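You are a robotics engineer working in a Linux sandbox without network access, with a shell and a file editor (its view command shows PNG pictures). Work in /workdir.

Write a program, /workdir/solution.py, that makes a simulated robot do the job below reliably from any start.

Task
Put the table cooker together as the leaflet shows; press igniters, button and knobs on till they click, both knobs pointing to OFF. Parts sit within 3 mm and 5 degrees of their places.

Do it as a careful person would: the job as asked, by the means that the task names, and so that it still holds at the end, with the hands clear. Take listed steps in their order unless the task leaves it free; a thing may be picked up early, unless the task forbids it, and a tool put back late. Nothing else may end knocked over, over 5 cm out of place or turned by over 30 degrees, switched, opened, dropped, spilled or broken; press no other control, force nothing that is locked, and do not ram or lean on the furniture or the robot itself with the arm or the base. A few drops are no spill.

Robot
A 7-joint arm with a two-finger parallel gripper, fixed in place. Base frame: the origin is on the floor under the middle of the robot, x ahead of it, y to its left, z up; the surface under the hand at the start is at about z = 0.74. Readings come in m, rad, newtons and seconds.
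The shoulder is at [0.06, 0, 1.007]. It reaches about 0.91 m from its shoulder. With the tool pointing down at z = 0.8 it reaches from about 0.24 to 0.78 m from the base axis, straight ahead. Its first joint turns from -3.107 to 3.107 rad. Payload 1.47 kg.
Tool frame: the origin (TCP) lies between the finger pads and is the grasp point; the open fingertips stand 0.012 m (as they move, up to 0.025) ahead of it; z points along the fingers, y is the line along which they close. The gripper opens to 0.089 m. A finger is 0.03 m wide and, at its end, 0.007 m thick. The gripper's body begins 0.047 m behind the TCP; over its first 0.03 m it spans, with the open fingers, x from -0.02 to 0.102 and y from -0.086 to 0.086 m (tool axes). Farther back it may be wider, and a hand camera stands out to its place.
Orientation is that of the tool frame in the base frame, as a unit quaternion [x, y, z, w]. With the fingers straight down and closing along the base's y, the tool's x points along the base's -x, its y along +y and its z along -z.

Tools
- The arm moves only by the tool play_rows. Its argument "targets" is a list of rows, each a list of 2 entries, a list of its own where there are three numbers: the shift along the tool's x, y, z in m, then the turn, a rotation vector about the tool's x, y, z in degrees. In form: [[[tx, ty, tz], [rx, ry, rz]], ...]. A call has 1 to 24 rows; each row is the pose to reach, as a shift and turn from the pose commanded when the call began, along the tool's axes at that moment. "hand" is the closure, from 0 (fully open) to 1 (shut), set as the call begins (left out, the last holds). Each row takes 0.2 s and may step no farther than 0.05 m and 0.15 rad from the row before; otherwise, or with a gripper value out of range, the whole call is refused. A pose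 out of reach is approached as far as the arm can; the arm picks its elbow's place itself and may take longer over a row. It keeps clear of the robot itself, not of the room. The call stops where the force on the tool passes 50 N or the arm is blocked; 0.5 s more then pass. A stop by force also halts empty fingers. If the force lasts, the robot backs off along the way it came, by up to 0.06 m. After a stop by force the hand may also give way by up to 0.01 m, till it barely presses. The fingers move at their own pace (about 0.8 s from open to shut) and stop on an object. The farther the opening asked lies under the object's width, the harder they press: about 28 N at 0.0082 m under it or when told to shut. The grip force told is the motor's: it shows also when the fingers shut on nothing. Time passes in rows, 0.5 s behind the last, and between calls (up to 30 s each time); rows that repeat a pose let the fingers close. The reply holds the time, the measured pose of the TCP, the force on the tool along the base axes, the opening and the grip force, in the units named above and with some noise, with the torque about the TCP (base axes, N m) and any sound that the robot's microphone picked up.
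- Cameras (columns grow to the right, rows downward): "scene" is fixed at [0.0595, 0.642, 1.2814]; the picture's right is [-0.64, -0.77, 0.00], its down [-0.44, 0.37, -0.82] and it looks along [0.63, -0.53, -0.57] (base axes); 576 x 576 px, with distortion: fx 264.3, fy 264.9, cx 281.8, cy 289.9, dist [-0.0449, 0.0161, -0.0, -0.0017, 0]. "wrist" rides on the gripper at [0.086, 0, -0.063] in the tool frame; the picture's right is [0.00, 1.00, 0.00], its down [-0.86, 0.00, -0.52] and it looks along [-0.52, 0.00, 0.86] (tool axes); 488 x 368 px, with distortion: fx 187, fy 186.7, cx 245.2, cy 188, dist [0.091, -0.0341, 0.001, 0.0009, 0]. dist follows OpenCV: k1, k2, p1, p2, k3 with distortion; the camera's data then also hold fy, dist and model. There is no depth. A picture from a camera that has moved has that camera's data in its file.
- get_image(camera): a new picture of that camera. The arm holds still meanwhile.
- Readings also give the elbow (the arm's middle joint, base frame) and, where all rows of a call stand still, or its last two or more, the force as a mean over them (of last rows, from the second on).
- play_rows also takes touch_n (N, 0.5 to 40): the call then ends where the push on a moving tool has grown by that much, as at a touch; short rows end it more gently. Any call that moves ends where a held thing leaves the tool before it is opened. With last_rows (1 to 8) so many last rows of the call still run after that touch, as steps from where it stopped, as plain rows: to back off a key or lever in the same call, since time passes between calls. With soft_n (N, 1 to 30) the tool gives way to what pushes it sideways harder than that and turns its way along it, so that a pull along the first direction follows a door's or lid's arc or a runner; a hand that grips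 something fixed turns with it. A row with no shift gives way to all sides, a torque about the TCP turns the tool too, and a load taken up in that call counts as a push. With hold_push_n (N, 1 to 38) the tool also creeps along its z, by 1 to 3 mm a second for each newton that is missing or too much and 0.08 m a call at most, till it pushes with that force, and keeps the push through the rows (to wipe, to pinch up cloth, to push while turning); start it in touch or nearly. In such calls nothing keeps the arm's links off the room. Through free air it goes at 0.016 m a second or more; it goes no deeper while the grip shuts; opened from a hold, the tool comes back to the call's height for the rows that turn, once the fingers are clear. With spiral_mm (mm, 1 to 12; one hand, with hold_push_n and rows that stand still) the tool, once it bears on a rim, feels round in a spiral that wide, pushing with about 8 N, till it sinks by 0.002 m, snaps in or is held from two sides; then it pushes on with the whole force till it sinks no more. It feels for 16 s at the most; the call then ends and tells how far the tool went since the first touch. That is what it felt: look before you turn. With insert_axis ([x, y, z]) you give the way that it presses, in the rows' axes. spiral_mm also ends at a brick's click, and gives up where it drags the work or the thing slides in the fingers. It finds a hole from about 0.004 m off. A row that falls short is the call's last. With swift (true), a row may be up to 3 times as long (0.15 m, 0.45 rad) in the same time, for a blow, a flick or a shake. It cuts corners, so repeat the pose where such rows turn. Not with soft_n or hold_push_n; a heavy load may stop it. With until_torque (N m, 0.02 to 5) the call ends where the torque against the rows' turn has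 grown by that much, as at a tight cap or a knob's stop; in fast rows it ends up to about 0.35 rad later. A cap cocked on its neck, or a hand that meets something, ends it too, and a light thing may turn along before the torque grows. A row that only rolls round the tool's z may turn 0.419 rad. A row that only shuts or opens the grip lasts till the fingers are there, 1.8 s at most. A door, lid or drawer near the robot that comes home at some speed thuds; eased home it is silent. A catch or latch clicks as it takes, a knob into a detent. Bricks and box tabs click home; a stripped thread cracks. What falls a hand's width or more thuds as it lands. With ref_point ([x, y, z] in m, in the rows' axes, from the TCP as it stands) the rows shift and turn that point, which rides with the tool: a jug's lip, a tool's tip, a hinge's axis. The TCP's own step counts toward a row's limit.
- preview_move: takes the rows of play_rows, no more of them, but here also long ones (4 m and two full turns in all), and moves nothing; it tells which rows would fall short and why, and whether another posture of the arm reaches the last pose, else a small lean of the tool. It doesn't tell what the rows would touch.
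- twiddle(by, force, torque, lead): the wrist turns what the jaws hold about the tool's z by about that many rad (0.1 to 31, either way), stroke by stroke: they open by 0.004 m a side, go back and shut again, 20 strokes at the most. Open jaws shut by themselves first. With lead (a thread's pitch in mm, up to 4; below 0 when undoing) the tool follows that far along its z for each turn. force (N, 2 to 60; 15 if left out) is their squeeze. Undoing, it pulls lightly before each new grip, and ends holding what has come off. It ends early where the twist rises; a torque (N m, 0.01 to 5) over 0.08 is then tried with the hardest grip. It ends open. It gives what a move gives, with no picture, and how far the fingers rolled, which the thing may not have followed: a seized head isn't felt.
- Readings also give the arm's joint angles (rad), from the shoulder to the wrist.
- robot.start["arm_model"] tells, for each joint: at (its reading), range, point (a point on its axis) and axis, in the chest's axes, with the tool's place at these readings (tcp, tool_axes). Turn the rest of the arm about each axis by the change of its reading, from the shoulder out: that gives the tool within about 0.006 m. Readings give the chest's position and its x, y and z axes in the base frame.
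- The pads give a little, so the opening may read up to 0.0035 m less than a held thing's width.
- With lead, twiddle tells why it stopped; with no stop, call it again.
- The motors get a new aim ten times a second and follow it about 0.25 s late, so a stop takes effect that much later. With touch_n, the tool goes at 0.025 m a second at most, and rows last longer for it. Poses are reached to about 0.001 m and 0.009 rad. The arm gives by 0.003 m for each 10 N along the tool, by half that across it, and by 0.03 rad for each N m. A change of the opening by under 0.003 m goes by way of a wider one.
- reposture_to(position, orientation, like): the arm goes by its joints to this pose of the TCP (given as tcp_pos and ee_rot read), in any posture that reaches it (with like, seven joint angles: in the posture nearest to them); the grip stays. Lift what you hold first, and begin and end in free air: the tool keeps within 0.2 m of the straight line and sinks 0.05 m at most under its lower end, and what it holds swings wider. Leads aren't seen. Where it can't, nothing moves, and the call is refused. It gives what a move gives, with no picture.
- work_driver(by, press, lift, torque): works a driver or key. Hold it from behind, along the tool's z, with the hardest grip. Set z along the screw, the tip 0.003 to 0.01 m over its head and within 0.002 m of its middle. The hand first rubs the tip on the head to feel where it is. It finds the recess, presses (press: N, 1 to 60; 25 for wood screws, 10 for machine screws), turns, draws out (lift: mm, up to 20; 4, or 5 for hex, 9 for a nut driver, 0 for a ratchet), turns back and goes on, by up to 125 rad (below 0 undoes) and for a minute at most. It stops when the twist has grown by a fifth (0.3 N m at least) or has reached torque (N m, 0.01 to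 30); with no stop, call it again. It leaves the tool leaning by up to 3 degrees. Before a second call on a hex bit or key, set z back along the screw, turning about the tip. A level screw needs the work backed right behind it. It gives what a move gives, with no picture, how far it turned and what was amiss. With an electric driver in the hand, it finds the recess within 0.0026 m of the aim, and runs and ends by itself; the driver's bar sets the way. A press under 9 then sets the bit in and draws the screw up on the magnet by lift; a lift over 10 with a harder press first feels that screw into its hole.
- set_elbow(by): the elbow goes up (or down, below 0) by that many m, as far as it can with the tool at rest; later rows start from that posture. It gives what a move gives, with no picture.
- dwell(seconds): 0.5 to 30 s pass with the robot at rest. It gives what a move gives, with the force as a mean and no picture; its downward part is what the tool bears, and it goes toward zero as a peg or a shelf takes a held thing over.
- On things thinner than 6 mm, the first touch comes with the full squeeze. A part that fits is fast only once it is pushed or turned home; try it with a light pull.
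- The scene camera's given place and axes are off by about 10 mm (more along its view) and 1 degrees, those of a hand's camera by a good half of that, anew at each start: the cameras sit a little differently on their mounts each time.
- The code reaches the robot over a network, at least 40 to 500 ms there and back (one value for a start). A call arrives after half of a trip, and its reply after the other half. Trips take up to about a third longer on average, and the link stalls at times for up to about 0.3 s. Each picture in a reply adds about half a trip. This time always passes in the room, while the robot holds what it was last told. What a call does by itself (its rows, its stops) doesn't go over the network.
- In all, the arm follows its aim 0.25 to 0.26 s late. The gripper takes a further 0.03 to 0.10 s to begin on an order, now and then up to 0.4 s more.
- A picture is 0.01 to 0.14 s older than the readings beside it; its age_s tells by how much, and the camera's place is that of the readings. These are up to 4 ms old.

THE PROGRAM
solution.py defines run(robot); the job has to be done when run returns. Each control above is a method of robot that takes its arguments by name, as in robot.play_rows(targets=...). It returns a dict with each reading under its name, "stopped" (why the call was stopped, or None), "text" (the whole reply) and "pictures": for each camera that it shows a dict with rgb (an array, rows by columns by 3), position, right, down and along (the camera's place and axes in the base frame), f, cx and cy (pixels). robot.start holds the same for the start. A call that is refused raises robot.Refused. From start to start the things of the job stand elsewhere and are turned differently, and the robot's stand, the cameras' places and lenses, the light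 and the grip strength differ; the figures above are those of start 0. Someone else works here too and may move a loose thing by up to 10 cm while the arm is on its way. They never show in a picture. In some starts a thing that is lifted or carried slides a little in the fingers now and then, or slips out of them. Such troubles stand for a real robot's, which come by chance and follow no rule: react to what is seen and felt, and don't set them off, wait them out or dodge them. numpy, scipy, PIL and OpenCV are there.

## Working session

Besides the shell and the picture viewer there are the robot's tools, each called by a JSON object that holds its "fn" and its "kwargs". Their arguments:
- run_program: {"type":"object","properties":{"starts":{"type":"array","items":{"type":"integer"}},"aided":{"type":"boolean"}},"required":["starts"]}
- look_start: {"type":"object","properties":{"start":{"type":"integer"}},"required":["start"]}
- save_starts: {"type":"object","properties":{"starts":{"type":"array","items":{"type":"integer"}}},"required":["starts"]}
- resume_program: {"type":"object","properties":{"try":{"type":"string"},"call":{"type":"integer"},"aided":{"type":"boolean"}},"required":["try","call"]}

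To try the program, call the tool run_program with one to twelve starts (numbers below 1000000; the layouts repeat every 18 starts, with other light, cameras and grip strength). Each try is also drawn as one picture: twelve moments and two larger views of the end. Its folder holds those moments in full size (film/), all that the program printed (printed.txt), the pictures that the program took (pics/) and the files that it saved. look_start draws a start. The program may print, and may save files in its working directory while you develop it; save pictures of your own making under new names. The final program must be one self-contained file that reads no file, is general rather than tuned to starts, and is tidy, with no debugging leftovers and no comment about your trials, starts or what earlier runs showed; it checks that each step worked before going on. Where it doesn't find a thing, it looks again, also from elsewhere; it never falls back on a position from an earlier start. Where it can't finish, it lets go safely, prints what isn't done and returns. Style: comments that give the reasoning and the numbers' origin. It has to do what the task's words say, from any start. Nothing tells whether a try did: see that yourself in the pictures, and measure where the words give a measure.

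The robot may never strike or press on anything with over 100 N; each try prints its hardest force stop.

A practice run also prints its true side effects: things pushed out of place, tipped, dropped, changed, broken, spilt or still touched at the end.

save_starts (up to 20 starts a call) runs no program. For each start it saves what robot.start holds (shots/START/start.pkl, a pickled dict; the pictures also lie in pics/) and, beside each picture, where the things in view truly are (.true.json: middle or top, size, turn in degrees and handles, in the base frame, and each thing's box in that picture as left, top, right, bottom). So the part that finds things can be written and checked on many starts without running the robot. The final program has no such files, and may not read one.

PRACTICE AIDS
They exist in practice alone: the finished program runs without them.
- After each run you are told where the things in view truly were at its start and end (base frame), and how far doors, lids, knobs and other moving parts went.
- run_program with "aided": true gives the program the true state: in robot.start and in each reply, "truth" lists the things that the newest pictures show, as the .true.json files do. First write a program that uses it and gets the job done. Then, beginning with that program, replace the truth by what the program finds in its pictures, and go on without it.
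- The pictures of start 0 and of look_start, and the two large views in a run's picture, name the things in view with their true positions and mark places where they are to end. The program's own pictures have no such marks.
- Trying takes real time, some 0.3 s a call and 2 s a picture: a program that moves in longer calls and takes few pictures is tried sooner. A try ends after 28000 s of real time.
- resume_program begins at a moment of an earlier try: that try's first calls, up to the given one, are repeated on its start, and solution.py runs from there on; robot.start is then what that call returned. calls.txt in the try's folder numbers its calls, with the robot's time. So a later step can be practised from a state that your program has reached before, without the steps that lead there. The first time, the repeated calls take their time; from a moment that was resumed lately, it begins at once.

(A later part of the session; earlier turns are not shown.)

```bash
cd /workdir/dev; cat src/g_parts* src/h_grips*
```

```text
# ------------------------------------------------------------ finding the parts

PLAUSIBLE = 0.27  # a true part scores from 0.35 up, shadows and the table's rim mostly under 0.25


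def best_views(views, point, screens, count):
    """The views that show the point nearest and most from above."""
    def nearness(view):
        return unit(view.camera.p - point)[2] / norm(view.camera.p - point)

    views = sorted(views, key=nearness, reverse=True)[:count + 3]
    merits = np.array([nearness(view) * view.sees(point + grid(0.012, 0.012, 0.024), screens).mean() for view in views])
    return [views[i] for i in np.argsort(-merits)[:count] if merits[i] > 0.45 * merits.max()]


def colour_match(kind, pose, views, table, screens):
    """How much of the part's face has the right colour, from 0 to 1; highlights may spoil half of it.
    The ground around the part tells how deep a shadow lies on it."""
    around = pose(kind.shape.height / 2 * UP) + (kind.shape.radius + 7 * MM) * level(ALL_ROUND)
    around[:, 2] = pose.p[2]
    matches = []
    for view in views:
        own, ground = (sample(view.shades, view.project(points))[view.sees(points, hiding) > 0] for points, hiding
                       in ((kind.coloured(pose), screens), (around, [*screens, Body(kind.shape, pose)])))
        matches += list(table.likeness(own, kind.colour, table.light(ground)))
    return np.percentile(matches, 65) if matches else 0.0


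def fallen_poses(kind, area, table, screens):
    """For each attitude in which a fallen part may rest, its origins and axes when it is let down on the
    points of the area's grid.  It stays tilted only on uneven ground; elsewhere the origin is not a number."""
    gap = norm(area[1, 0] - area[0, 0])
    rim = int(np.hypot(kind.shape.radius, kind.shape.height) / gap) + 1
    wider = np.pad(area, ((rim, rim), (rim, rim), (0, 0)), "reflect", reflect_type="odd")
    ground = table.heights(wider.reshape(-1, 3), screens).reshape(wider.shape[:2])
    size = 2 * int(kind.shape.radius / gap) + 3
    even = (ndimage.maximum_filter(ground, size) == ndimage.minimum_filter(ground, size))[rim:-rim, rim:-rim]
    steps = np.array([area[1, 0] - area[0, 0], area[0, 1] - area[0, 0]]).T / gap ** 2
    middle = kind.shape.height / 2 * UP
    for tilt, count in [(0, 1), (9, 6), (18, 10), (28, 12)] + [(90, 24)] * kind.rolls:
        for yaw in np.arange(count) * 2 * np.pi / count:
            R = turn(tilt * DEG * level(yaw))
            points, z = (kind.round_shape.surface - middle) @ R.T, np.zeros(area.shape[:2])
            for (i, j), low in zip(np.round(points @ steps).astype(int) + rim, points[:, 2]):
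                z = np.maximum(z, ground[i:i + z.shape[0], j:j + z.shape[1]] - low)
            z[even & (tilt % 90 > 0)] = np.nan
            origins = np.column_stack([area.reshape(-1, 3)[:, :2], z.ravel()]) - R @ middle
            yield origins, np.tile(R[:, 2], (len(origins), 1))


def edge_map(kind, origins, axes, tiles, table):
    """How well the edges fit a part of this kind at each of these origins and axes.  Within a tile,
    those with nearly the same axis and height share one outline."""
    scores = np.zeros(len(origins))
    keys = np.round(np.column_stack([axes[:, :2] / 0.09, (origins[:, 2] - table.z) / 0.03])) @ [1, 100, 10000]
    for members, views in tiles:
        for key in np.unique(keys[members][np.isfinite(keys[members])]):
            group = members[keys[members] == key]
            R = align(UP, axes[group].mean(0))
            face = origins[group, None] + kind.coloured(Pose(R=R))[::len(kind.face) // 4]
            group = group[table.likeness(sample(views[0].shades, views[0].project(face)), kind.colour).max(1) > 0.12]
            if len(group):
                pose = Pose(origins[group].mean(0), R)
                match, seen = np.sum([edge_scores(kind.round_shape, pose, view, origins[group] - pose.p, (), 50)
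                                      for view in views], 0)
                scores[group] = match / (seen + 0.4)
    return scores


def rests_flat(kind, pose, table, screens):
    """Whether the ground under the part's middle is the highest under it, and it rests on that ground.
    A pan support needs even ground under all of its feet."""
    middle = pose(kind.shape.height / 2 * UP)
    inner, outer = (table.heights(middle + r * level(ALL_ROUND), screens) for r in (0.35 * kind.foot, kind.foot + 2 * MM))
    lowest = pose(kind.shape.surface)[:, 2].min()
    return ((outer if kind is SUPPORT else inner).min() > max(inner.max(), outer.max()) - 0.1 * MM
            and abs(lowest - inner.max()) < 2.5 * MM and abs(wrap(pose.tilt, np.pi / 2)) < 3 * DEG)


def fit_part(kind, pose, views, table, screens):
    """The part with its pose refined.  Its score tells how well the edges and the colour agree."""
    flat = rests_flat(kind, pose, table, screens)
    sway = 0.002 if flat or kind is IGNITER and not pose.lying else min(0.12, 3 * MM / kind.foot)
    spreads = [0.004, 0.004, 0.0002 if flat else 0.002, sway, sway, 0.1 if kind.period or pose.lying else 1e-5]
    pose, shares = fit_pose(kind.shape, pose, views, spreads, (3, 2, 1.5, 1), screens)
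    if kind is KNOB and mark_contrast(pose, views) < 0:
        pose = Pose(pose.p, pose.R @ spin(np.pi))
    if kind is IGNITER and pose.lying and groove_contrast(pose, views) < 0:
        pose = Pose(pose(18 * MM * UP), spin(np.pi) @ pose.R)
    share = shares[:, 0] @ shares[:, 1] / (shares[:, 1].sum() + 0.2)
    return Part(kind, pose, views, share * colour_match(kind, pose, views, table, screens) ** 0.5)


def line_contrast(line, aside, views):
    """How much brighter a line of points shows than its neighbours to both sides, summed over the views."""
    total = 0.0
    for view in views:
        middle, left, right = (sample(view.shades, view.project(line + k * aside))[:, 0].mean() for k in (0, 1, -1))
        total += (middle - (left + right) / 2) * view.sees(line).min()
    return total


def mark_contrast(pose, views):
    """How much better a white line shows on the half of the knob's bar along its x than on the other."""
    line = np.linspace([4, 0, 20.6], [12, 0, 20.6], 9) * MM
    return sum(half * line_contrast(pose(line * [half, 1, 1]), 3.5 * MM * pose.R[:, 1], views) for half in SIDES)


def groove_contrast(pose, views):
    """How much better the dark groove round a lying igniter shows 11.2 mm from its foot than as far from its top."""
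    total = 0.0
    for view in views:
        across = unit(np.cross(pose.axis, view.camera.p - pose.p))
        arc = 5.1 * MM * level(spread(-0.5, 0.5, 0.25))[:, :2] @ [np.cross(across, pose.axis), across]
        for sign, z in ((-1, 11.2), (1, 6.6)):
            total += sign * line_contrast(pose(z * MM * UP) + arc, 2 * MM * pose.axis, [view])
    return total


def sightings(kinds, views, table, area, screens, spare=3, fallen=False):
    """Likely parts of these kinds on the area's grid, the best first.  None of them run into each other.
    They stand on the table or on a board; if fallen, they may lie on anything and in any way."""
    points = area.reshape(-1, 3)
    vacant = np.arange(len(points))
    if not fallen:
        vacant = vacant[np.all([body.shape.distance(body.pose.local(points)) > 0.003 for body in table.fixtures], 0)]
    tops = np.column_stack([points[:, :2], table.heights(points, [table.cooker]) + 0.015])
    keys = np.floor(points[vacant, :2] / 0.06) @ [1, 100]
    tiles = [vacant[keys == key] for key in np.unique(keys)]
    tiles = [(members, best_views(views, tops[members].mean(0), table.fixtures, 2 + fallen)) for members in tiles]
    found = []
    for kind in kinds:
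        peaks = []
        for origins, axes in fallen_poses(kind, area, table, screens) if fallen else [table.resting(points, kind.foot)]:
            scores = edge_map(kind, origins, axes, [tile for tile in tiles if tile[1]], table)
            best = (scores == ndimage.maximum_filter(scores.reshape(area.shape[:2]), 7).ravel()) & (scores > 0.12)
            peaks += zip(scores[best], origins[best], axes[best])
        # The kinds come by size.  What clearly is a larger part is not searched for smaller ones.
        taken = screens + [part for part in found if part.score > 0.4 and part.shape.radius > 1.5 * kind.shape.radius]
        hopefuls = []
        for score, origin, axis in sorted(peaks, key=lambda peak: -peak[0]):
            part = Part(kind, Pose(origin, align(UP, axis)))
            if len(hopefuls) < 20 + 20 * fallen and (fallen or not any(part.overlaps(other) for other in taken)):
                part.views = best_views(views, part.middle, table.fixtures, 4)
                if part.views:
                    part.score = score * colour_match(kind, part.pose, part.views, table, screens) ** 0.5
                    hopefuls.append(part)
        for part in sorted(hopefuls, key=lambda part: -part.score)[:kind.count + spare]:
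            if kind.period:
                turns = turns_about(part.pose.axis, kind.period / 2 / DEG, 4 if kind is SUPPORT else 12)
                part.pose = best_match(kind.shape, part.pose, part.views, grid(2 * MM, 2 * MM, MM), turns, screens)[0]
            found.append(fit_part(kind, part.pose, part.views, table, screens))
    chosen = []
    for part in sorted(found, key=lambda part: -part.score):
        if part.score > PLAUSIBLE and not any(part.overlaps(other) for other in ([] if fallen else screens) + chosen):
            chosen.append(part)
    return chosen


# ------------------------------------------------------------- choosing a grip

HALF_FINGER, LEAST_PAD = 0.015, 2.5 * MM      # a spot lies at least so far within the pads
APPROACH_GAP, RELEASE_GAP = 5.5 * MM, 3 * MM  # between each open pad and the part
HOVER = 0.055                                 # from here the camera sees the part in the middle of its picture
TIGHT, ROOMY = 1.1 * MM, 4 * MM               # the hand is placed to about 1 mm
HALT_DROPS = 0, 1.5 * MM                      # a part that falls no farther stays upright
LEANS = np.array([0, 10, -10, 20, -20, 30, -30, 40, -40, 48, -48, 56, -56, 64, -64]) * DEG


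class Grip:
    """The tool's pose on a part (tool, in the part's frame), with the spot that the pads close on.
    The grips of one family differ only by a turn that leaves the part looking the same."""

    def __init__(self, tool, spot, width, cost=0.0, family=None):
        self.tool, self.spot, self.width, self.cost, self.family = tool, spot, width, cost, family or self
        self.part = tool.inverse()

    def opening(self, gap):
        return min(self.width + 2 * gap, OPEN)

    def slid(self, x):
        """This grip after the part has shifted by x[:3] and turned about the spot by x[3:], in tool axes."""
        spot = Pose(self.part(self.spot))
        return Grip((spot.varied(x) @ spot.inverse() @ self.part).inverse(), self.spot, self.width)


def pad_depth(lean, aside, depth):
    """How far behind the fingers' end a spot lies that is by aside off their middle, toward their lower
    corner, and by depth over that corner."""
    return (depth - (HALF_FINGER - aside) * abs(np.sin(lean))) / np.cos(lean)


def pinch_pose(spot, closing, lean, aside, on_pad, width):
    """The tool that closes on the spot along the heading closing, leaned about that line."""
    R = hand_down(closing + np.pi / 2, lean * level(closing + np.pi))
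    return Pose(spot - R @ [aside * np.sign(lean), 0, fingertip(width) - on_pad], R)


def standing_grips(part):
    for pinch, lean in itertools.product(part.kind.pinches, LEANS):
        aside = min(0.02 * abs(np.sin(lean)), 9 * MM)
        for closing, (rank, depth), flip in itertools.product(pinch.headings, enumerate(pinch.depths),
                                                              (0, np.pi) if pinch.spot[:2].any() else (0,)):
            spot, on_pad = spin(closing) @ pinch.spot, pad_depth(lean, aside, depth)
            if on_pad >= LEAST_PAD:
                family = pinch, lean, depth, flip, closing if part.kind is KNOB else 0
                yield Grip(pinch_pose(spot, closing + flip, lean, aside, on_pad, pinch.width), spot, pinch.width,
                           pinch.cost + 1.2 * abs(lean) + 0.1 * rank, family)


def lying_grips(part):
    """Grips across a round part that lies on its side, with the fingers' corners at least 1.3 mm over the ground."""
    pinch, along = part.kind.pinches[0], heading(part.pose.axis)
    for lean, side, aside, back in itertools.product(LEANS, SIDES, np.array([-8, 0, 8, 12.3]) * MM, (1.5, 4, 7)):
        spot, on_pad = (pinch.spot[2] - back * MM) * UP, min(pad_depth(lean, aside, pinch.width / 2 - 1.3 * MM), 7 * MM)
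        if on_pad >= LEAST_PAD and (lean or not aside):
            tool = pinch_pose(part.pose(spot), along + side * np.pi / 2, lean, aside, on_pad, pinch.width)
            yield Grip(part.pose.inverse() @ tool, spot, pinch.width, 0.5 * abs(lean) + 20 * abs(aside) - 0.08 * back + 0.6)


def rising(tool):
    """The way up that keeps a part between the pads."""
    return unit(UP - tool.R[:, 1] * tool.R[2, 1])


class Plan:
    """A grip and where it takes the part: to goal, or by drop over it if the fingers have no room there."""

    def __init__(self, grip, goal, drop):
        self.grip, self.goal, self.drop = grip, goal, drop


class Planner:
    def __init__(self, mover):
        self.mover, self.arm, self.table = mover, mover.arm, mover.table

    def posture_cost(self, tool):
        """The camera is best kept off the robot's side, where the last joint runs out, and the arm well
        away from its full stretch and from singular postures."""
        lean = angle_between(tool.axis, -UP)
        if lean > 66 * DEG or not (self.mover.reaches(tool) and self.mover.reaches(tool.raised(HOVER))):
            return np.inf
        roll, spare, agility = abs(self.arm.roll(tool)), self.arm.spare_reach(tool), self.arm.agility(tool)
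        return (0.04 * roll + 0.7 * max(roll - 2.2, 0) + 0.2 * lean + 12 * max(0.03 - spare, 0)
                + 4 * max(2 * STIFF - agility, 0))

    def least_room(self, tool, widths, part):
        room = np.inf
        for width in widths:
            room = min(room, self.mover.room(tool, width, [part])) if room >= TIGHT else room
        return room

    def pick_cost(self, part, grip):
        """What the lack of room costs, around the hand at the part and on its way down, and the lack of sight."""
        tool, opening = part.pose @ grip.tool, grip.opening(APPROACH_GAP)
        room = self.least_room(tool, (opening, grip.width), part)
        if room < TIGHT:
            return np.inf
        fingers = tool(hand_points(round(opening / MM)))
        if any(part.clearance(fingers + height * rising(tool)) < TIGHT for height in (0, 0.006)):
            return np.inf
        for height, needed in ((0.008, TIGHT), (0.025, ROOMY), (HOVER, 2 * ROOMY)):
            if self.mover.room(tool.shifted(height * rising(tool)), opening, [part]) < needed:
                return np.inf
        blind = not self.mover.in_sight(part.pose.p + 5 * MM * UP, tool.shifted(HOVER * rising(tool)))
        return 0.1 * max(ROOMY - room, 0) / MM + 0.4 * blind

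    def best_place(self, part, grip, goals, drops):
        """The cost of the best of the goals for this grip, the tool's pose there and the least drop that
        leaves the fingers room."""
        widths, best, compared = (grip.opening(RELEASE_GAP), grip.width), (np.inf, None, 0), 0
        tools = [goal @ grip.tool for goal in goals]
        for posture, tool in sorted(zip(map(self.posture_cost, tools), tools), key=lambda option: option[0]):
            if posture >= best[0] - 0.03 or compared > 6:
                break
            if (self.least_room(tool.raised(drops[-1]), widths, part) >= TIGHT
                    and self.mover.room(tool.raised(HOVER), widths[0], [part]) > 2 * ROOMY):
                rooms = ((self.least_room(tool.raised(drop), widths, part), drop) for drop in drops)
                room, drop = next(option for option in rooms if option[0] >= TIGHT)
                cost, compared = posture + 0.05 * (drop + max(ROOMY - room, 0)) / MM, compared + 1
                if cost < best[0]:
                    best = cost, tool, drop
        return best

    def plan(self, part, goals, drops, avoid=()):
        """The cheapest grip that takes the part to one of the goals, or None.  Grips like those to avoid
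        cost more.  The search ends where no further grip can do clearly better."""
        options = []
        for grip in lying_grips(part) if part.pose.lying else standing_grips(part):
            tool = part.pose @ grip.tool
            tried = sum(angle_between(tool.R[:, 0], other.R[:, 0]) < 20 * DEG for other in avoid)
            options.append((grip.cost + self.posture_cost(tool) + 0.5 * tried, grip))
        places, best = {}, (np.inf, None)
        for cost, grip in sorted(options, key=lambda option: option[0]):
            least = min([place[0] for place in places.values()], default=0)
            if cost + (least if best[1] else 0) >= best[0] - 0.05:
                break
            if cost + places.get(grip.family, [0])[0] < best[0]:
                cost += self.pick_cost(part, grip)
                if cost < best[0]:
                    if grip.family not in places:
                        places[grip.family] = self.best_place(part, grip, goals, drops)
                    more, tool, drop = places[grip.family]
                    if cost + more < best[0]:
                        best = cost + more, Plan(grip, tool @ grip.part, drop)
        return best[1]

    def plan_seat(self, part, seat, avoid=()):
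        goals = [self.table.cooker.pose @ Pose(seat.pose.p, spin(yaw)) for yaw in seat.yaws]
        # A part that is let go early must already be 3 mm deep in its hole.
        drops = [0] if seat.clicks else spread(0, min(seat.entry - 3 * MM, 8 * MM), MM)
        return self.plan(part, goals, drops, avoid)

    def free_spots(self, part, count):
        """Flat, empty places on the boards or beside the cooker, within easy reach."""
        points = self.table.cooker.pose(grid(0.15, 0.42, 0.02).reshape(-1, 3) - [0.02, 0, COOKER_HEIGHT])
        origins, axes = self.table.resting(points, part.shape.radius + 0.015)
        rims = np.min([self.table.resting(points + 0.03 * level(a), MM)[0][:, 2] for a in QUARTERS], 0)
        spots = []
        for origin in origins[(axes[:, 2] > 0.9999) & (rims > origins[:, 2] - MM)]:
            room = min(body.clearance(origin[None] + 0.01 * UP, 0.2) for body in self.table.screens(part))
            if room > part.shape.radius + 0.012:
                spots.append((abs(norm((origin - self.arm.shoulder)[:2]) - 0.45) - 2 * min(room, 0.11), origin))
        chosen = []
        for _, origin in sorted(spots, key=lambda spot: spot[0]):
            if len(chosen) < count and all(norm(origin - other) > 0.05 for other in chosen):
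                chosen.append(origin)
        return chosen

    def ledges(self, part):
        """Places along the sides of the cooker's top, where the corner of a leaning finger can hang over."""
        spots = [self.table.cooker.pose(np.array([x, side * (0.164 - part.kind.foot), 0]))
                 for x in (-0.08, -0.05) for side in SIDES]
        return [spot for spot in spots if self.table.clearance(spot[None] + 0.025 * UP, [part]) > 0.02]

    def standing_goals(self, spots):
        return [Pose(spot, spin(yaw) @ self.table.cooker.pose.R) for spot in spots for yaw in ALL_ROUND[::2]]

    def lying_goals(self, part, spots):
        """With its top toward the robot, a hand that leans outward can take a lying part and stand it up."""
        level_now = align(part.pose.axis, level(heading(part.pose.axis))) @ part.pose.R
        return [Pose(spot + part.kind.foot * UP, spin(self.arm.bearing(spot) + yaw - heading(-part.pose.axis)) @ level_now)
                for spot in spots for yaw in np.array([0, 40, -40]) * DEG]

    def plan_halt(self, part, avoid=()):
        """A move to a free place from where the part can be gripped better: stood up if that can be done."""
        spots, lying = self.free_spots(part, 4), part.pose.lying
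        plan = self.plan(part, self.standing_goals(spots + (self.ledges(part) if lying else [])), HALT_DROPS, avoid)
        return self.plan(part, self.lying_goals(part, spots), HALT_DROPS, avoid) if lying and not plan else plan

    def plan_move(self, part, seat, avoid):
        """The next move for a part, and whether that takes it to its seat.  Where the leaflet leaves no
        room at all, the hand may brush the outer 12 or 24 mm of the light sheet, which then slides a little."""
        leaflet = self.table.leaflet
        for half in (210, 198, 186) if leaflet and leaflet.clearance(part.middle[None], 0.1) < 0.1 else (210,):
            if leaflet:
                leaflet.shape = leaflet_shape(half)
            direct = self.plan_seat(part, seat, avoid)
            if plan := direct or self.plan_halt(part, avoid):
                return plan, bool(direct)
        raise Hopeless(f"there is no room to grip the {part.kind.name}")

    def plan_put_away(self, part, grip):
        """A free place for a part that is held in this way, or None."""
        spots = self.free_spots(part, 6)
        goals = self.lying_goals(part, spots) if part.pose.lying else self.standing_goals(spots)
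        _, tool, drop = self.best_place(part, grip, goals, spread(0, 6 * MM, 2 * MM))
        return tool and Plan(grip, tool @ grip.part, drop)
```

```bash
cd /workdir/dev; cat src/b_models* src/f_cooker*
```

```text
# ------------------------------------------------------------------- models
# The cooker's frame lies in the middle of its top plate: x to the back, y to the left, z up.

TABLE_Z = 0.74          # given; the calibration measures it anew
COOKER_HEIGHT = 0.060
BOARD_HEIGHT = 0.008
WELL_X, WELL_Y = 22, 85
PIN_X = WELL_X - 28.5   # the igniter's pin stands in front of the jet
STEM_X = -82            # the stems of the knobs and of the button
FLOOR = -14             # of the wells
FOOT_CIRCLE = 63.5      # the four holes that take a pan support's feet
QUARTERS = np.arange(4) * np.pi / 2
SIDES = (1, -1)


def cooker_shape():
    solids = [Box(-110, 110, -170, 170, -60, FLOOR), Box(110, 124, -136, -124, -45, -30),
              Box(-110, WELL_X - 48, -170, 170, FLOOR, 0), Box(WELL_X + 48, 110, -170, 170, FLOOR, 0),
              Box(-110, 110, -37, 37, FLOOR, 0), Tube(0, 3, 0, 8, (STEM_X, 0))]
    circles = []
    for side in SIDES:
        well = (WELL_X, side * WELL_Y)
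        solids += [Box(-110, 110, side * (WELL_Y + 48), side * 170, FLOOR, 0), Tube(47.3, 70, FLOOR, 0, well),
                   Tube(0, 3, 0, 8, (STEM_X, side * WELL_Y)), Tube(0, 9 + 1.5 * side, FLOOR, 2, well)]
        circles.append((47.3, 0, *well))
        circles += [(4, 0, *(well + FOOT_CIRCLE * level(a)[:2])) for a in QUARTERS]
    rim = outline([(110, 170, 0), (-110, 170, 0), (-110, -170, 0), (110, -170, 0), (110, 170, 0)])
    return Shape(solids, circles, rim, gap=5)


COOKER = cooker_shape()

# The leaflet is a sheet of 420 x 300 mm that leans back by 30 degrees on a prop.  Its frame lies
# in the middle of its lower edge, with x to the back.
LEAFLET_LEAN = turn([0, 30 * DEG, 0])


def leaflet_shape(half):
    """The sheet, its flat foot and the space of its prop."""
    solids = [Box(0, 4, -half, half, 0, 300, LEAFLET_LEAN), Box(0, 195, -210, 210, 0, 4),
              Box(0, 45, -165, 165, 0, 255, turn([0, 40 * DEG, 0])), Box(40, 195, -165, 165, 0, 60)]
    rim = outline([(0, 210, 0), (0, 210, 300), (0, -210, 300), (0, -210, 0), (0, 210, 0)], LEAFLET_LEAN)
    return Shape(solids, lines=rim, gap=8)


LEAFLET = leaflet_shape(210)
# The middles of its eleven red drawings, in mm along the sheet (to the left, upward).
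DRAWINGS = [(s, h) for s in (148, 50, -50, -150) for h in (218, 130)] + [(148, 45), (25, 48), (-125, 46)]


def fingertip(width):
    """How far the fingertips stand ahead of the TCP: their 55 mm links swing from 12 mm to 25 mm."""
    return 0.012 + np.sqrt(0.055 ** 2 - (width / 2 - 0.009) ** 2) - 0.042


BOARD = Shape([Box(-175, 175, -130, 130, 0, 8)],
              lines=outline([(175, 130, 8), (-175, 130, 8), (-175, -130, 8), (175, -130, 8), (175, 130, 8)]), gap=8)


def gripper_shape(width):
    """The hand in the tool frame, as boxes around what the scene camera shows of it."""
    tip, half = fingertip(width) / MM, width / 2 / MM
    solids = [Box(-30, 30, -53, 53, -72, -100), Box(-38, 38, -50, 50, -100, -175),
              Box(70, 104, -20, 20, -47, -95), Box(30, 80, -7, 7, -80, -130)]
    for s in SIDES:
        solids += [Box(-15, 15, s * half, s * (half + 7), tip, tip - 19),
                   Box(-15.5, 15.5, s * half, s * (half + 13), tip - 19, tip - 44),
                   Box(-20, 20, s * max(half - 12, 0), s * (half + 24), tip - 44, tip - 58),
                   Box(-20, 20, 0, s * (half + 42), tip - 58, tip - 100)]
    return Shape(solids)


def drip_ring():
    return Shape([Tube(35.4, 37.6, 0, 12.7), Tube(37.6, 46, 0, 2), Tube(45.9, 46.5, 0, 10.5), Tube(45.9, 57.8, 10.5, 12.5)],
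                 [(35.4, 0), (35.4, 12.7), (37.6, 12.7), (45.9, 12.5), (57.8, 12.2)], gap=5)


def pan_support():
    solids, lines = [Tube(60.5, 66.2, 8.5, 13)], []
    for a in QUARTERS:
        solids += [Box(34, 67, -2.8, 2.8, 31.6, 41, spin(a)), Box(61, 67, -2.8, 2.8, 13, 31.6, spin(a)),
                   Tube(0, 2.5, 0, 8.5, FOOT_CIRCLE * level(a)[:2])]
        lines += plate([(61, 13), (61, 31.6), (34, 31.6), (34, 41), (67, 41), (67, 13)], 2.8, spin(a))
    return Shape(solids, [(60.5, 8.5), (60.5, 13), (66.2, 8.5), (66.2, 13)], lines, gap=5)


def gas_knob():
    bar = plate([(-14.7, 8.2), (-14.7, 20.6), (14.7, 20.6), (14.7, 8.2)], 5.6)
    bar += [outline([(x, -5.6, 20.6), (x, 5.6, 20.6)])[0] for x in (-14.7, 14.7)]
    return Shape([Tube(0, 15.7, 0, 8.2), Box(-14.7, 14.7, -5.6, 5.6, 8.2, 20.6)], [(15.7, 0), (15.7, 8.2)], bar)


# Colours against the bare table's in the same light, as logarithms of green, red : green and green : blue,
# each with its spreads.
WHITE = (0.33, 0, 0), (0.2, 0.1, 0.12)
METAL = (0.05, 0.02, 0.03), (0.45, 0.1, 0.14)
BRASS = (0.03, 0.2, 0.87), (0.7, 0.2, 0.42)
BLACK = (-1.0, 0, 0.03), (0.4, 0.12, 0.2)
BLUE = (-0.2, -0.36, -0.45), (0.4, 0.2, 0.2)
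BOARD_COLOURS = ((-0.15, -0.25, 0.22), (0.6, 0.1, 0.1)), ((0.3, 0.05, 0.48), (0.6, 0.12, 0.14))
GROUNDS = np.array([(0, 0, 0)] + [colour[0] for colour in BOARD_COLOURS])
LIGHT = -0.8, 0.15  # from deep in the hand's shadow to the brightest part of the table

ALL_ROUND = np.arange(24) * 15 * DEG


class Pinch:
    """A way to take a part: the pads close along one of the headings on a spot of this width.  The spot lies
    at height z, and by aside (along the closing line, across it) off the part's axis.  The fingers' lowest
    corner goes one of the depths below the spot; the first is the best."""

    def __init__(self, width, z, depths, headings=ALL_ROUND, aside=(0, 0), cost=0.0):
        self.width, self.depths, self.headings, self.cost = width * MM, np.array(depths) * MM, headings, cost
        self.spot = np.array([*aside, z]) * MM


class Kind:
    """A sort of part.  It stands on its frame's origin with z up, on a foot of this radius.  Its colour
    shows on the circle face (r, z).  Unless it is round, it looks the same after a turn by period."""

    def __init__(self, name, count, shape, colour, face, foot, pinches, period=0):
        self.name, self.count, self.shape, self.colour, self.pinches = name, count, shape, colour, pinches
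        self.face, self.foot, self.period = circle(*np.array(face) * MM, 0.02)[0], foot * MM, period
        self.round_shape = Shape([s for s in shape.solids if isinstance(s, Tube)], shape.circles, gap=shape.gap / MM)
        self.rolls = bool(not period and shape.height > shape.radius)  # tall enough to stay on its side

    def coloured(self, pose):
        """Points that show its colour at this pose."""
        return pose(np.outer(np.linspace(0.2, 0.7, 6), self.shape.height * UP) if pose.lying else self.face)


def burner_body(size, r, neck):
    shape = Shape([Tube(0, r, 0, 21.5), Tube(5.6, neck, 21.5, 27)],
                  [(r, 0.3), (r, 21.5), (neck, 21.5), (neck - 0.7, 27), (5.6, 27)])
    return Kind(f"{size} burner body", 1, shape, METAL, ((r + neck) / 2, 21.5), r, [Pinch(2 * r, 19.5, (6, 9, 4))])


def flame_crown(size, r, bore):
    shape = Shape([Tube(bore, r, 0, 11.9)], [(r, 0.8), (r, 11.7), (bore, 11.9), (bore, 0)])
    return Kind(f"{size} flame crown", 1, shape, BRASS, (bore + 3.5, 11.9), r - 1, [Pinch(2 * r, 9, (6, 7.3, 4.5))])


def flame_cap(size, r, spigot):
    shape = Shape([Tube(0, spigot, 0, 7), Tube(0, r, 7, 10.4)], [(r - 0.1, 7), (r + 0.1, 10.4)])
    return Kind(f"{size} flame cap", 1, shape, BLACK, (0.75 * r, 10.4), spigot, [Pinch(2 * r, 8.8, (4, 5.5, 7))])


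IGNITER = Kind("igniter", 2, Shape([Tube(0, 5.1, 0, 17.8), Tube(0, 0.8, 17.8, 21)], [(5.1, 0.2), (5.1, 17.8)], gap=1.5),
               WHITE, (2.8, 17.8), 5.1, [Pinch(10.2, 15.5, (7, 9, 5))])
# The ring is wider than the jaws: one finger goes into its hole, the other outside of its flange.
RING = Kind("drip ring", 2, drip_ring(), METAL, (52, 12.5), 46, [Pinch(25.5, 11.5, (5, 7, 9.8), aside=(45, 0))])
BODIES = burner_body("large", 20.9, 13.8), burner_body("small", 17, 9.8)
CROWNS = flame_crown("large", 28, 14.5), flame_crown("small", 22, 10.5)
CAPS = flame_cap("large", 28.8, 13.5), flame_cap("small", 22.8, 9.5)
SUPPORT = Kind("pan support", 2, pan_support(), BLACK, (63.3, 13), 63.5,
               [Pinch(5.6, 37, (9, 12, 6), QUARTERS, aside=(0, 50))], np.pi / 2)
# A knob's white mark points along its x.  It is taken across its bar, or else by the bar's ends.
KNOB = Kind("gas knob", 2, gas_knob(), BLACK, (11, 10), 15.7,
            [Pinch(11.2, 18, (7.5, 6, 4.5), QUARTERS[1::2]), Pinch(29.4, 18, (7.5, 6), QUARTERS[::2], cost=0.35)], np.pi)
BUTTON = Kind("spark button", 1, Shape([Tube(0, 9.7, 0, 14)], [(9.7, 0.6), (9.7, 14)], gap=2),
              BLUE, (5, 14), 9.7, [Pinch(19.8, 11.5, (7.5, 9, 5))])
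KINDS = (SUPPORT, RING, *CROWNS, *CAPS, *BODIES, KNOB, BUTTON, IGNITER)


class Seat:
    """A part's place in the cooker's frame.  If it misses its hole, it comes to rest higher by entry."""

    def __init__(self, kind, x, side, z, entry, clicks=False):
        self.kind, self.entry, self.clicks = kind, entry * MM, clicks
        self.part, self.attempts, self.tried = None, 0, []  # what sits here; the tool's poses in the attempts
        self.pose = Pose(np.array([x, side * WELL_Y, z]) * MM)
        self.name = {1: "left ", 0: "", -1: "right "}[side if kind.count > 1 else 0] + kind.name
        # OFF is printed behind each knob, along the cooker's x.
        self.yaws = {KNOB: [0.0], SUPPORT: QUARTERS}.get(kind, ALL_ROUND)


def leaflet_steps():
    """The leaflet's steps 2 to 9 in their order; the large burner is the left one."""
    def pair(kinds, x, z, entry, clicks=False):
        return [Seat(kind, x, side, z, entry, clicks) for kind, side in zip(kinds, SIDES)]

    return (pair([IGNITER] * 2, PIN_X, FLOOR, 9, clicks=True) + pair([RING] * 2, WELL_X, -11, 11)
            + pair(BODIES, WELL_X, FLOOR, 15) + pair(CROWNS, WELL_X, 8, 5.5) + pair(CAPS, WELL_X, 14, 6)
            + pair([SUPPORT] * 2, WELL_X, -7.5, 7.5) + pair([KNOB] * 2, STEM_X, 0, 8, clicks=True)
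            + [Seat(BUTTON, STEM_X, 0, 0, 8, clicks=True)])


# ------------------------------------------------ finding the cooker and the leaflet

def mean_at(views, points, image, screens=()):
    """The mean of image(view), stretched from -1 to 1, over the views that show each point; 0 where none does."""
    total = count = 0
    for view in views:
        seen = view.sees(points, screens)
        total, count = total + seen * (2 * sample(image(view), view.project(points)) - 1), count + seen
    return total / np.maximum(count, 1)


def red_at(views, points):
    return mean_at(views, points, lambda view: view.redness)


PATCH_GAP = 6 * MM
FLAT = (0.01, 0.01, 1e-5, 1e-5, 1e-5, 0.05)  # the spreads of a pose that lies flat at a known height


def spot_patch(values, shape, yaws, holes=lambda x, y: False):
    """For each yaw, how well the values on the ground grid fit (up to 1) a patch of the shape's size."""
    half = np.abs(shape.bounds[0][:2])
    for yaw in yaws:
        local = grid(0.24, 0.24, PATCH_GAP) @ spin(yaw)[:, :2]
        inside = (np.abs(local) < half).all(2) & ~np.array(holes(local[..., 0] / MM, local[..., 1] / MM))
        rest = (np.abs(local) < half + 0.025).all(2) & ~inside
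        template = (inside / inside.sum() - rest / rest.sum()) / 2
        yield yaw, cv2.filter2D(values.astype(np.float32), -1, template, borderType=cv2.BORDER_CONSTANT)


def spot_cooker(views, z):
    """The cooker's rough pose, from the red of its top plate, and how well that fits (up to 1)."""
    ground, best = grid(0.9, 0.9, PATCH_GAP) + z * UP, (-1, None)
    for yaw, scores in spot_patch(red_at(views, ground), COOKER, np.arange(0, 360, 3) * DEG,
                                  lambda x, y: np.hypot(x - WELL_X, abs(y) - WELL_Y) < 47):
        scores[ground @ level(yaw) < 0] = -1  # its knobs face whoever is to work at it
        if scores.max() > best[0]:
            best = scores.max(), Pose(ground.reshape(-1, 3)[scores.argmax()], spin(yaw))
    return best[::-1]


def calibrate(mount, views, rough):
    """Finds the hand camera's true place on the tool, together with the cooker's pose, from views of the
    cooker with the hand turned and leaned in several ways.  Returns that pose."""
    mount.match_readings(views)
    corners, sightings = COOKER.points[::20], []
    for view in views:
        view.update()
        pose = best_match(COOKER, rough, [view], grid(0.026, 0.026, 1.5 * MM), turns_about(UP, 3, 1.5))[0]
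        pose = fit_pose(COOKER, pose, [view], [0.01] * 3 + [0.03] * 3, (5, 3, 2))[0]
        sightings.append(view.project(pose(corners)))

    def model(x, view):
        return rough.varied(np.array([*x[:3], 0, 0, x[3]])), view.tool @ mount.reported.varied(x[4:])

    spreads = np.array([0.05, 0.05, 0.01, 0.1] + [0.01] * 3 + [0.02] * 3)

    def misfit(x):
        gaps = [(view.lens((model(x, view)[1].inverse() @ model(x, view)[0])(corners)) - pixels)[view.within(pixels)]
                for view, pixels in zip(views, sightings)]
        return np.concatenate([np.vstack(gaps).ravel(), x / spreads])

    first = least_squares(misfit, np.zeros(10), x_scale=spreads, loss="cauchy", f_scale=2).x
    x, shares = fit_edges(COOKER, views, lambda x, view: model(first + x, view), spreads, (3, 2, 1.5, 1, 1))
    if np.median(shares[:, 0]) < 0.45:
        raise Trouble("the cooker's edges don't fit the pictures")
    mount.error = (first + x)[4:]
    for view in views:
        view.update()
    return model(first + x, views[0])[0]


def spot_leaflet(views, cooker):
    """The leaflet's rough pose behind the cooker, by its red drawings and the paper between them, or None."""
    paper = [(s, h) for s in (100, 0, -100) for h in (174, 262)] + [(0, 130), (0, 218)]
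    red, white = (np.array([(0, s + aside, h) for s, h in spots for aside in (-12, 12)]) @ LEAFLET_LEAN.T * MM
                  for spots in (DRAWINGS, paper))
    feet, best = cooker(grid(0.11, 0.16, 0.01).reshape(-1, 1, 3) + [0.24, 0, -COOKER_HEIGHT]), (0.25, None)
    for yaw in np.arange(-18, 19, 3) * DEG:
        R = spin(yaw) @ cooker.R
        scores = red_at(views, feet + red @ R.T).mean(1) - red_at(views, feet + white @ R.T).mean(1)
        if scores.max() > best[0]:
            best = scores.max(), Pose(feet[scores.argmax(), 0], R)
    return best[1]


def fit_leaflet(views, table):
    screens = [table.cooker]
    pose = best_match(LEAFLET, table.leaflet.pose, views, grid(0.03, 0.03, 2 * MM), turns_about(UP, 6, 1), screens)[0]
    table.leaflet.pose = fit_pose(LEAFLET, pose, views, FLAT, (3, 2, 1.5), screens)[0]


def table_grey(views, table):
    """The bare table's shades: the median of the least coloured third of what lies around the cooker."""
    ground = table.cooker.pose(grid(0.22, 0.5, 0.01) - COOKER_HEIGHT * UP)
    shades = np.vstack([sample(view.shades, view.project(ground))[view.sees(ground, table.fixtures) > 0]
                        for view in views])
    return np.median(shades[np.argsort(norm(shades[:, 1:]))[:len(shades) // 3]], 0)


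def find_boards(views, table):
    """The green and the yellow board, as far as they are there."""
    ground = table.cooker.pose(grid(0.42, 0.66, PATCH_GAP) + (BOARD_HEIGHT - COOKER_HEIGHT) * UP)
    for colour in BOARD_COLOURS:
        values = mean_at(views, ground, lambda view: table.likeness(view.shades, colour, (0, 0)).astype(np.float32),
                         table.fixtures)
        yaw, scores = max(spot_patch(values, BOARD, np.arange(0, 180, 2) * DEG), key=lambda s: s[1].max())
        if scores.max() > 0.2:
            pose = Pose(ground.reshape(-1, 3)[scores.argmax()] - BOARD_HEIGHT * UP, spin(yaw) @ table.cooker.pose.R)
            pose = best_match(BOARD, pose, views, grid(0.012, 0.012, MM), turns_about(UP, 2, 0.5), table.fixtures)[0]
            yield Body(BOARD, fit_pose(BOARD, pose, views, FLAT, (2, 1.5, 1), table.fixtures)[0])
```

```bash
cd /workdir/dev; cat src/c_camera*; cat mk.py rec.py e6.py ed.py data.py st2.py
```

```text
# ------------------------------------------------------------------ cameras

def reported_camera(picture):
    u, _, v = np.linalg.svd(np.column_stack([picture["right"], picture["down"], picture["along"]]))
    return Pose(picture["position"], u @ v)


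def reported_tool(reply):
    return Pose(reply["tcp_pos"], Rotation.from_quat(reply["ee_rot"]).as_matrix())


class Mount:
    """How the hand camera sits on the tool: as reported, and with the error that the calibration finds."""

    def __init__(self, start):
        self.reported = reported_tool(start).inverse() @ reported_camera(start["pictures"]["wrist"])
        self.bias = np.zeros(3)   # of the camera's reported place against the TCP's, in base axes
        self.error = np.zeros(6)  # shift and turn of the true camera, in tool axes

    @property
    def camera(self):
        return self.reported.varied(self.error)

    def tool(self, picture):
        return reported_camera(picture).shifted(-self.bias) @ self.reported.inverse()

    def match_readings(self, views):
        """Makes the tool's pose from a picture agree with the TCP readings, which steer the arm."""
        cameras = [reported_camera(view.picture) for view in views]
        R = Rotation.from_matrix([view.reading.R.T @ c.R for view, c in zip(views, cameras)]).mean().as_matrix()
        rows = [np.hstack([c.R @ R.T, np.eye(3)]) for c in cameras] + [0.3 * np.eye(6)[3:]]
        gaps = [c.p - view.reading.p for view, c in zip(views, cameras)] + [np.zeros(3)]
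        x = np.linalg.lstsq(np.vstack(rows), np.concatenate(gaps), rcond=None)[0]
        self.reported, self.bias = Pose(x[:3], R), x[3:]


def sample(image, pixels, how=cv2.INTER_LINEAR):
    """The image at these pixel positions (any shape that ends in 2); zero outside of it."""
    flat = pixels.reshape(-1, 2)
    block = np.zeros((-(-len(flat) // 512) * 512 + 512, 2), np.float32)
    block[:len(flat)] = flat
    values = cv2.remap(image, block.reshape(-1, 512, 2), None, how)
    return values.reshape(len(block), *image.shape[2:])[:len(flat)].reshape(pixels.shape[:-1] + image.shape[2:])


class View:
    """One picture with its camera.  Without a mount it is the scene camera's."""

    def __init__(self, picture, mount=None, reply=None):
        self.picture, self.mount, self.rgb = picture, mount, picture["rgb"]
        if mount:
            self.reading = reported_tool(reply)
            self.hand = gripper_shape(reply["width"])
            del self.hand.solids[2]  # the camera's own housing
        self.update()

    def update(self):
        """Takes over the mount's newest calibration."""
        self.__dict__.pop("free", None)
        if self.mount:
            self.tool = self.mount.tool(self.picture)
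            self.camera = self.tool @ self.mount.camera
        else:
            self.camera = reported_camera(self.picture)

    def lens(self, X):
        """Pixels of points in the camera's frame."""
        c = self.picture
        k1, k2, p1, p2, k3 = c.get("dist", np.zeros(5))
        depth = np.maximum(X[..., 2], 1e-4)
        x, y = np.clip(X[..., 0] / depth, -9, 9), np.clip(X[..., 1] / depth, -9, 9)
        r2 = np.minimum(x * x + y * y, 3.0)  # the polynomial folds back beyond the picture's corners
        gain = 1 + r2 * (k1 + r2 * (k2 + r2 * k3))
        return np.stack([c["cx"] + c["f"] * (x * gain + 2 * p1 * x * y + p2 * (r2 + 2 * x * x)),
                         c["cy"] + c.get("fy", c["f"]) * (y * gain + p1 * (r2 + 2 * y * y) + 2 * p2 * x * y)], -1)

    def project(self, X):
        return self.lens(self.camera.local(X))

    def within(self, pixels, border=3):
        return ((pixels >= border) & (pixels < np.array(self.rgb.shape[1::-1]) - border)).all(-1)

    def sees(self, X, screens=()):
        """1 for each point that is in the picture and hidden neither by the hand nor by a screen."""
        seen = sample(self.free, self.project(X), cv2.INTER_NEAREST) * (self.camera.local(X)[..., 2] > 0.02)
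        for screen in screens if seen.any() else ():
            seen *= ~screen.hides(X.reshape(-1, 3), self.camera.p).reshape(seen.shape)
        return seen

    @cached_property
    def free(self):
        """1 where the picture isn't covered by the hand."""
        mask = np.ones(self.rgb.shape[:2], np.uint8)
        for solid in self.hand.solids if self.mount else ():
            X = self.mount.camera.local(solid.surface(10 * MM))
            X = X[X[:, 2] > 0.3 * norm(X)]
            if len(X):
                cv2.fillConvexPoly(mask, cv2.convexHull(self.lens(X).round().astype(np.int32)), 0)
        return cv2.erode(mask, np.ones((5, 5), np.uint8), borderValue=0).astype(np.float32)

    @cached_property
    def colour(self):
        return self.rgb.astype(np.float32)

    @cached_property
    def shades(self):
        """Logarithms of green, red : green and green : blue.  A shadow or a colour cast only shifts them."""
        r, g, b = np.moveaxis(np.log(cv2.GaussianBlur(self.colour, (0, 0), 0.6) + 6), 2, 0)
        return np.stack([g, r - g, g - b], -1)

    @cached_property
    def tone(self):
        """Square roots of the colours, scaled to 255: an edge in a shadow then counts nearly as much."""
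        return cv2.GaussianBlur(16 * np.sqrt(self.colour + 4), (0, 0), 0.6)

    @cached_property
    def gradients(self):
        return [cv2.Scharr(self.tone, cv2.CV_32F, *axis, scale=1 / 32) for axis in ((1, 0), (0, 1))]

    @cached_property
    def grain(self):
        """The gradient that counts as no edge: most of a picture is smooth, so its median is noise."""
        gx, gy = self.gradients
        return max(1.2, 2 * float(np.median(np.sqrt((gx * gx + gy * gy).sum(2)))))

    @cached_property
    def field(self):
        """Edge directions as vectors at twice their angle, so that the sign of the contrast drops out;
        they reach length 1 on any clear edge, and are widened to forgive a pixel of misfit."""
        gx, gy = self.gradients
        tensor = np.stack([(gx * gx - gy * gy).sum(2), (2 * gx * gy).sum(2), (gx * gx + gy * gy).sum(2)], -1)
        tensor = cv2.GaussianBlur(tensor, (0, 0), 0.7)
        return tensor[..., :2] / (tensor[..., 2:] + (2.5 * self.grain) ** 2)

    @cached_property
    def redness(self):
        """0 to 1.  The enamel has twice as much red as green and about as much blue as green;
        wood, brass and the yellow board all lack blue."""
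        r, g, b = np.moveaxis(cv2.GaussianBlur(self.colour, (0, 0), 0.8) + 8, 2, 0)
        return np.clip((np.log(r / g) - 0.8 * np.abs(np.log(g / b)) - 0.12) / 0.3, 0, 1)


# ------------------------------------------------------------- edge fitting

def seen_edges(shape, pose, view, screens):
    """The edge points of a shape at this pose that the view can see, and their tangents (shape's frame)."""
    points, tangents = shape.edges(pose.local(view.camera.p))
    world = pose(points)
    keep = view.within(view.project(world))
    for screen in [*screens, *([Body(view.hand, view.tool)] if view.mount else [])]:
        keep &= ~screen.hides(world, view.camera.p)
    return points[keep], tangents[keep], keep.mean() if len(keep) else 0.0


def image_normals(view, in_camera, points, tangents):
    pixels = view.lens(in_camera(points))
    along = unit(view.lens(in_camera(points + 0.2 * MM * tangents)) - pixels)
    return pixels, along[:, ::-1] * [1, -1]


def find_edges(view, pixels, normals, reach):
    """For each pixel, the offset along its normal to the best edge within reach, and whether there is one."""
    steps = np.arange(-np.ceil(2 * reach) - 2, np.ceil(2 * reach) + 3) / 2
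    profile = sample(view.tone, pixels[:, None] + steps[:, None] * normals[:, None], cv2.INTER_CUBIC)
    slope, steps = norm(profile[:, 2:] - profile[:, :-2]), steps[1:-1]
    before, peak, after = slope[:, :-2], slope[:, 1:-1], slope[:, 2:]
    merit = np.sqrt(peak) * np.exp(-0.5 * (steps[1:-1] / reach) ** 2) * ((peak >= before) & (peak >= after))
    best = np.arange(len(pixels)), merit.argmax(1)
    before, peak, after = before[best], peak[best], after[best]
    offsets = steps[1:-1][best[1]] + 0.25 * (before - after) / np.minimum(before - 2 * peak + after, -1e-6)
    field = sample(view.field, pixels + np.clip(offsets, -reach, reach)[:, None] * normals)
    parallel = (unit(field) * doubled(normals)).sum(1) > 0.6  # within 27 degrees
    return offsets, (merit[best] > 0) & (peak > 1.5 * view.grain) & parallel


def doubled(normals):
    return np.stack([normals[:, 0] ** 2 - normals[:, 1] ** 2, 2 * normals[:, 0] * normals[:, 1]], -1)


def fit_edges(shape, views, model, spreads, reaches, screens=()):
    """Fits the parameters x of model(x, view) -> (shape's pose, camera's pose) to the edges in the views.

    x starts at 0 and is held there by the spreads (its standard deviations).  The edges are searched anew
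    within each of the reaches (pixels).  Returns x and, for each view, the share of the visible edge
    points that lie on an edge of the picture and the share of the edges that is visible.
    """
    spreads = np.asarray(spreads, float)
    x = np.zeros(len(spreads))

    def in_camera(x, view):
        pose, camera = model(x, view)
        return camera.inverse() @ pose

    for reach in (*reaches, None):
        found, shares = [], []
        for view in views:
            relative = in_camera(x, view)
            points, tangents, visible = seen_edges(shape, view.camera @ relative, view, screens)
            pixels, normals = image_normals(view, relative, points, tangents)
            offsets, good = find_edges(view, pixels, normals, reach or 1.0)
            found.append((view, points[good], (pixels + offsets[:, None] * normals)[good], normals[good]))
            shares.append(((good & (np.abs(offsets) < 0.75)).sum() / (len(good) + 2), visible))
        if reach is None:
            return x, np.array(shares)

        def misfit(x):
            return np.concatenate([((view.lens(in_camera(x, view)(points)) - pixels) * normals).sum(1)
                                   for view, points, pixels, normals in found])

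        errors = misfit(x)
        slopes = np.column_stack([(misfit(x + step) - errors) / 0.01 for step in np.diag(0.01 * spreads)])
        step = np.zeros(len(x))
        for _ in range(4):  # Cauchy weights, so that the edges of other things hardly pull
            weighted = slopes.T / (1 + ((errors + slopes @ step) / (0.3 * reach)) ** 2)
            step = -np.linalg.solve(weighted @ slopes + np.eye(len(x)), weighted @ errors + x / spreads)
        x = x + step * spreads


def fit_pose(shape, pose, views, spreads, reaches, screens=()):
    """Fits the pose of a thing at rest."""
    x, shares = fit_edges(shape, views, lambda x, view: (pose.varied(x), view.camera), spreads, reaches, screens)
    return pose.varied(x), shares


def edge_scores(shape, pose, view, shifts, screens=(), count=90):
    """How well the edges match (about 0 in clutter, up to 1) at each small shift of the pose, and the
    share of them that is in sight.  The outline is projected once and slid over the picture."""
    points, tangents = shape.edges(pose.local(view.camera.p))
    some = np.linspace(0, len(points) - 1, min(count, len(points))).astype(int)
    points, tangents = points[some], tangents[some]
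    clear = np.ones(len(points), bool)
    for screen in screens if len(points) else ():
        clear &= ~screen.hides(pose(points), view.camera.p)
    pixels, normals = image_normals(view, view.camera.inverse() @ pose, points[clear], tangents[clear])
    slopes = (view.project(pose(points[clear]) + MM * np.eye(3)[:, None]) - pixels) / MM
    pixels = pixels + np.tensordot(shifts, slopes, 1)
    free = sample(view.free, pixels, cv2.INTER_NEAREST)
    match = (sample(view.field, pixels) * doubled(normals)).sum(2)
    return (match * free).sum(1) / max(len(points), 1), free.sum(1) / max(len(points), 1)


def best_match(shape, pose, views, shifts, turns=np.zeros((1, 3)), screens=()):
    """The pose with the best match of the edges among these shifts and turns (base axes), and its score."""
    shifts, best = shifts.reshape(-1, 3), (-np.inf, pose)
    middle = pose(shape.bounds[1][2] / 2 * UP)
    for vector in turns:
        turned = Pose(middle + turn(vector) @ (pose.p - middle), turn(vector) @ pose.R)
        match, seen = np.sum([edge_scores(shape, turned, view, shifts, screens, 160) for view in views], 0)
        scores = match / np.maximum(seen, 0.4)
        if scores.max() > best[0]:
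            best = scores.max(), turned.shifted(shifts[scores.argmax()])
    return best[::-1]


def turns_about(axis, span, gap):
    return spread(-span * DEG, span * DEG, gap * DEG)[:, None] * axis


def grid(half_x, half_y, gap):
    x, y = np.meshgrid(spread(-half_x, half_x, gap), spread(-half_y, half_y, gap), indexing="ij")
    return np.stack([x, y, 0 * x], -1)
import glob,sys
s=''.join(open(f).read() for f in sorted(glob.glob('/workdir/dev/src/*.py')))
open('/workdir/dev/sol.py','w').write(s)
if len(sys.argv)>1:
    if sys.argv[1]!='-': s+='\n\n'+''.join(open('/workdir/dev/'+f).read() for f in sys.argv[1:])
    open('/workdir/solution.py','w').write(s)
import pickle, time as _time
_look, _scene = Arm.look, Arm.look_scene
REC = []
def _keep(view, arm):
    r = {k: arm.reply[k] for k in ("tcp_pos", "ee_rot", "width", "time_s") if k in arm.reply}
    REC.append(dict(picture=view.picture, reply=r, wrist=view.mount is not None, tag=TAG[0], rgb=view.rgb))
    return view
TAG = [""]
Arm.look = lambda self: _keep(_look(self), self)
Arm.look_scene = lambda self: _keep(_scene(self), self)
class Spy:
    def __init__(self, robot):
        self.r, self.start, self.Refused, self.truth, self.calls, self.states = robot, robot.start, robot.Refused, [], 0, []
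    def __getattr__(self, name):
        def call(**kw):
            out = getattr(self.r, name)(**kw); self.calls += 1
            self.states.append((self.calls, name, len(kw.get('targets', ())), {k: v for k, v in kw.items() if k != 'targets'}, {k: out.get(k) for k in ('time_s', 'tcp_pos', 'ee_rot', 'joint angles', 'elbow', 'ft_force', 'width', 'stopped', 'heard')}))
            if out.get("truth"): self.truth.append((len(REC), out["truth"]))
            return out
        return call
_play = Arm.play
def _play2(self, poses, **options):
    try:
        return _play(self, poses, **options)
    finally:
        r = self.reply
        if r.get("heard") and "snap" not in str(r["heard"]): log("heard", r["heard"])
        if r.get("would fall short") or "short by" in r["text"]: log("short:", r["text"][max(r["text"].find("short by") - 90, 0):][:130].replace("\n", " "))
        if r["stopped"] and not options.get("touch_n") and not options.get("spiral_mm"): log("stop:", r["stopped"])
Arm.play = _play2
import traceback
LOG = []
def log(*words):
    s = " ".join(str(w) for w in words); LOG.append(f"[{SPY[0].calls} p{len(REC)} t{JOB[0].arm.reply['time_s']:.0f}] " + s)
    if not str(words[0])[0].islower() or " " in str(words[0]): TAG[0] = str(words[0])[:28]
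SPY, JOB = [None], [None]
_print = print
def print(*a):
    LOG.append("!! " + " ".join(str(w) for w in a)); _print(*a)
_init = Job.__init__
def _init2(self, robot):
    _init(self, robot); JOB[0] = self
Job.__init__ = _init2
_run = run
def run(robot):
    robot = SPY[0] = Spy(robot); t0 = _time.time()
    try:
        _run(robot)
    except BaseException:
        LOG.append(traceback.format_exc()); _print(traceback.format_exc()[-700:])
    finally:
        pickle.dump(dict(start=robot.start, rec=REC, truth=robot.truth, states=robot.states), open("rec.pkl", "wb"))
        open("log.txt", "w").write("\n".join(LOG) + "\n")
        _print("calls", robot.calls, "time", JOB[0].arm.reply["time_s"], round(_time.time() - t0), "cpu", round(_time.process_time()))
def sub(f,a,b,n=1):
    f='/workdir/dev/src/'+f; s=open(f).read(); assert s.count(a)==n,(f,a,s.count(a)); open(f,'w').write(s.replace(a,b))
def cut(f,a,b,new):
    f='/workdir/dev/src/'+f; s=open(f).read(); assert s.count(a)==1,(a,s.count(a)); i=s.index(a); j=s.index(b,i) if b else len(s); open(f,'w').write(s[:i]+new+s[j:])
from sol import *
import pickle, glob, os, time
def runs():
    return {int(d.split('start')[1]):d for d in sorted(glob.glob('/workdir/runs/00[67]_start*'))}
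def merged_truth(d):
    out=[]
    for T in [d['start'].get('truth') or []]+[t for _,t in d['truth']]:
        for t in T:
            if not any(o['name']==t['name'] and norm(np.array(o['centre'])-t['centre'])<0.003 for o in out): out.append(t)
    return out
def load(folder):
    d=pickle.load(open(folder+'/rec.pkl','rb')); mount=Mount(d['start'])
    views=[View(r['picture'],mount,r['reply']) if r['wrist'] else View(r['picture']) for r in d['rec']]
    first=[View(d['start']['pictures']['scene']),View(d['start']['pictures']['wrist'],mount,d['start'])]
    cache=folder+'/cal.pkl'
    if os.path.exists(cache): mount.reported,mount.bias,mount.error,cooker=pickle.load(open(cache,'rb'))
    else:
        cooker=calibrate(mount,[v for v in views if v.mount][:6],spot_cooker(first,0.8)[0]); pickle.dump((mount.reported,mount.bias,mount.error,cooker),open(cache,'wb'))
    for v in views+first: v.update()
    return d,mount,first,views,cooker,merged_truth(d) if 'truth' in d else []
def setup(folder):
    d,mount,first,views,cooker,T=load(folder)
    table=Table(); table.cooker=Body(COOKER,cooker); table.frame=cooker; table.z=cooker.p[2]-COOKER_HEIGHT
    cache=folder+'/tab.pkl'
    if os.path.exists(cache): L,table.grey,B=pickle.load(open(cache,'rb'))
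    else:
        table.leaflet=Body(LEAFLET,spot_leaflet(first+views[:6],cooker)); fit_leaflet(views[:15],table); L=table.leaflet.pose
        table.grey=table_grey(views[6:15],table); B=[b.pose for b in find_boards(views[6:15],table)]
        pickle.dump((L,table.grey,B),open(cache,'wb'))
    table.leaflet=Body(LEAFLET,L); table.boards=[Body(BOARD,b) for b in B]
    return d,mount,views,table,T
from data import *
import sys
np.set_printoptions(precision=1,suppress=True,linewidth=200)
d=pickle.load(open(f'/workdir/runs/{sys.argv[1]}/rec.pkl','rb'))
class Rb: start=d['start']
arm=Arm(Rb); last=np.zeros(7); t0=0
for c,name,n,kw,r in d['states']:
    if r['joint angles'] is None: continue
    q=np.array(r['joint angles']); p=reported_tool(r)
    if int(sys.argv[2])<=c<=int(sys.argv[3]) and (np.abs(q-last).max()>0.3 or name!='play_rows'):
        yaw,lean=yaw_and_lean(p.R); b=arm.bearing(p.p)
        print(c,name[:8],n,'dt%.0f'%(r['time_s']-t0),'R%.2f z%.2f b%.1f'%(norm((p.p-arm.shoulder)[:2]),p.p[2],b),'out%.0f side%.0f'%(-lean@level(b+np.pi/2)/DEG,lean@level(b)/DEG),'roll%.1f ag%.2f'%(arm.roll(p),arm.agility(p)),q)
    last=q; t0=r['time_s']
```

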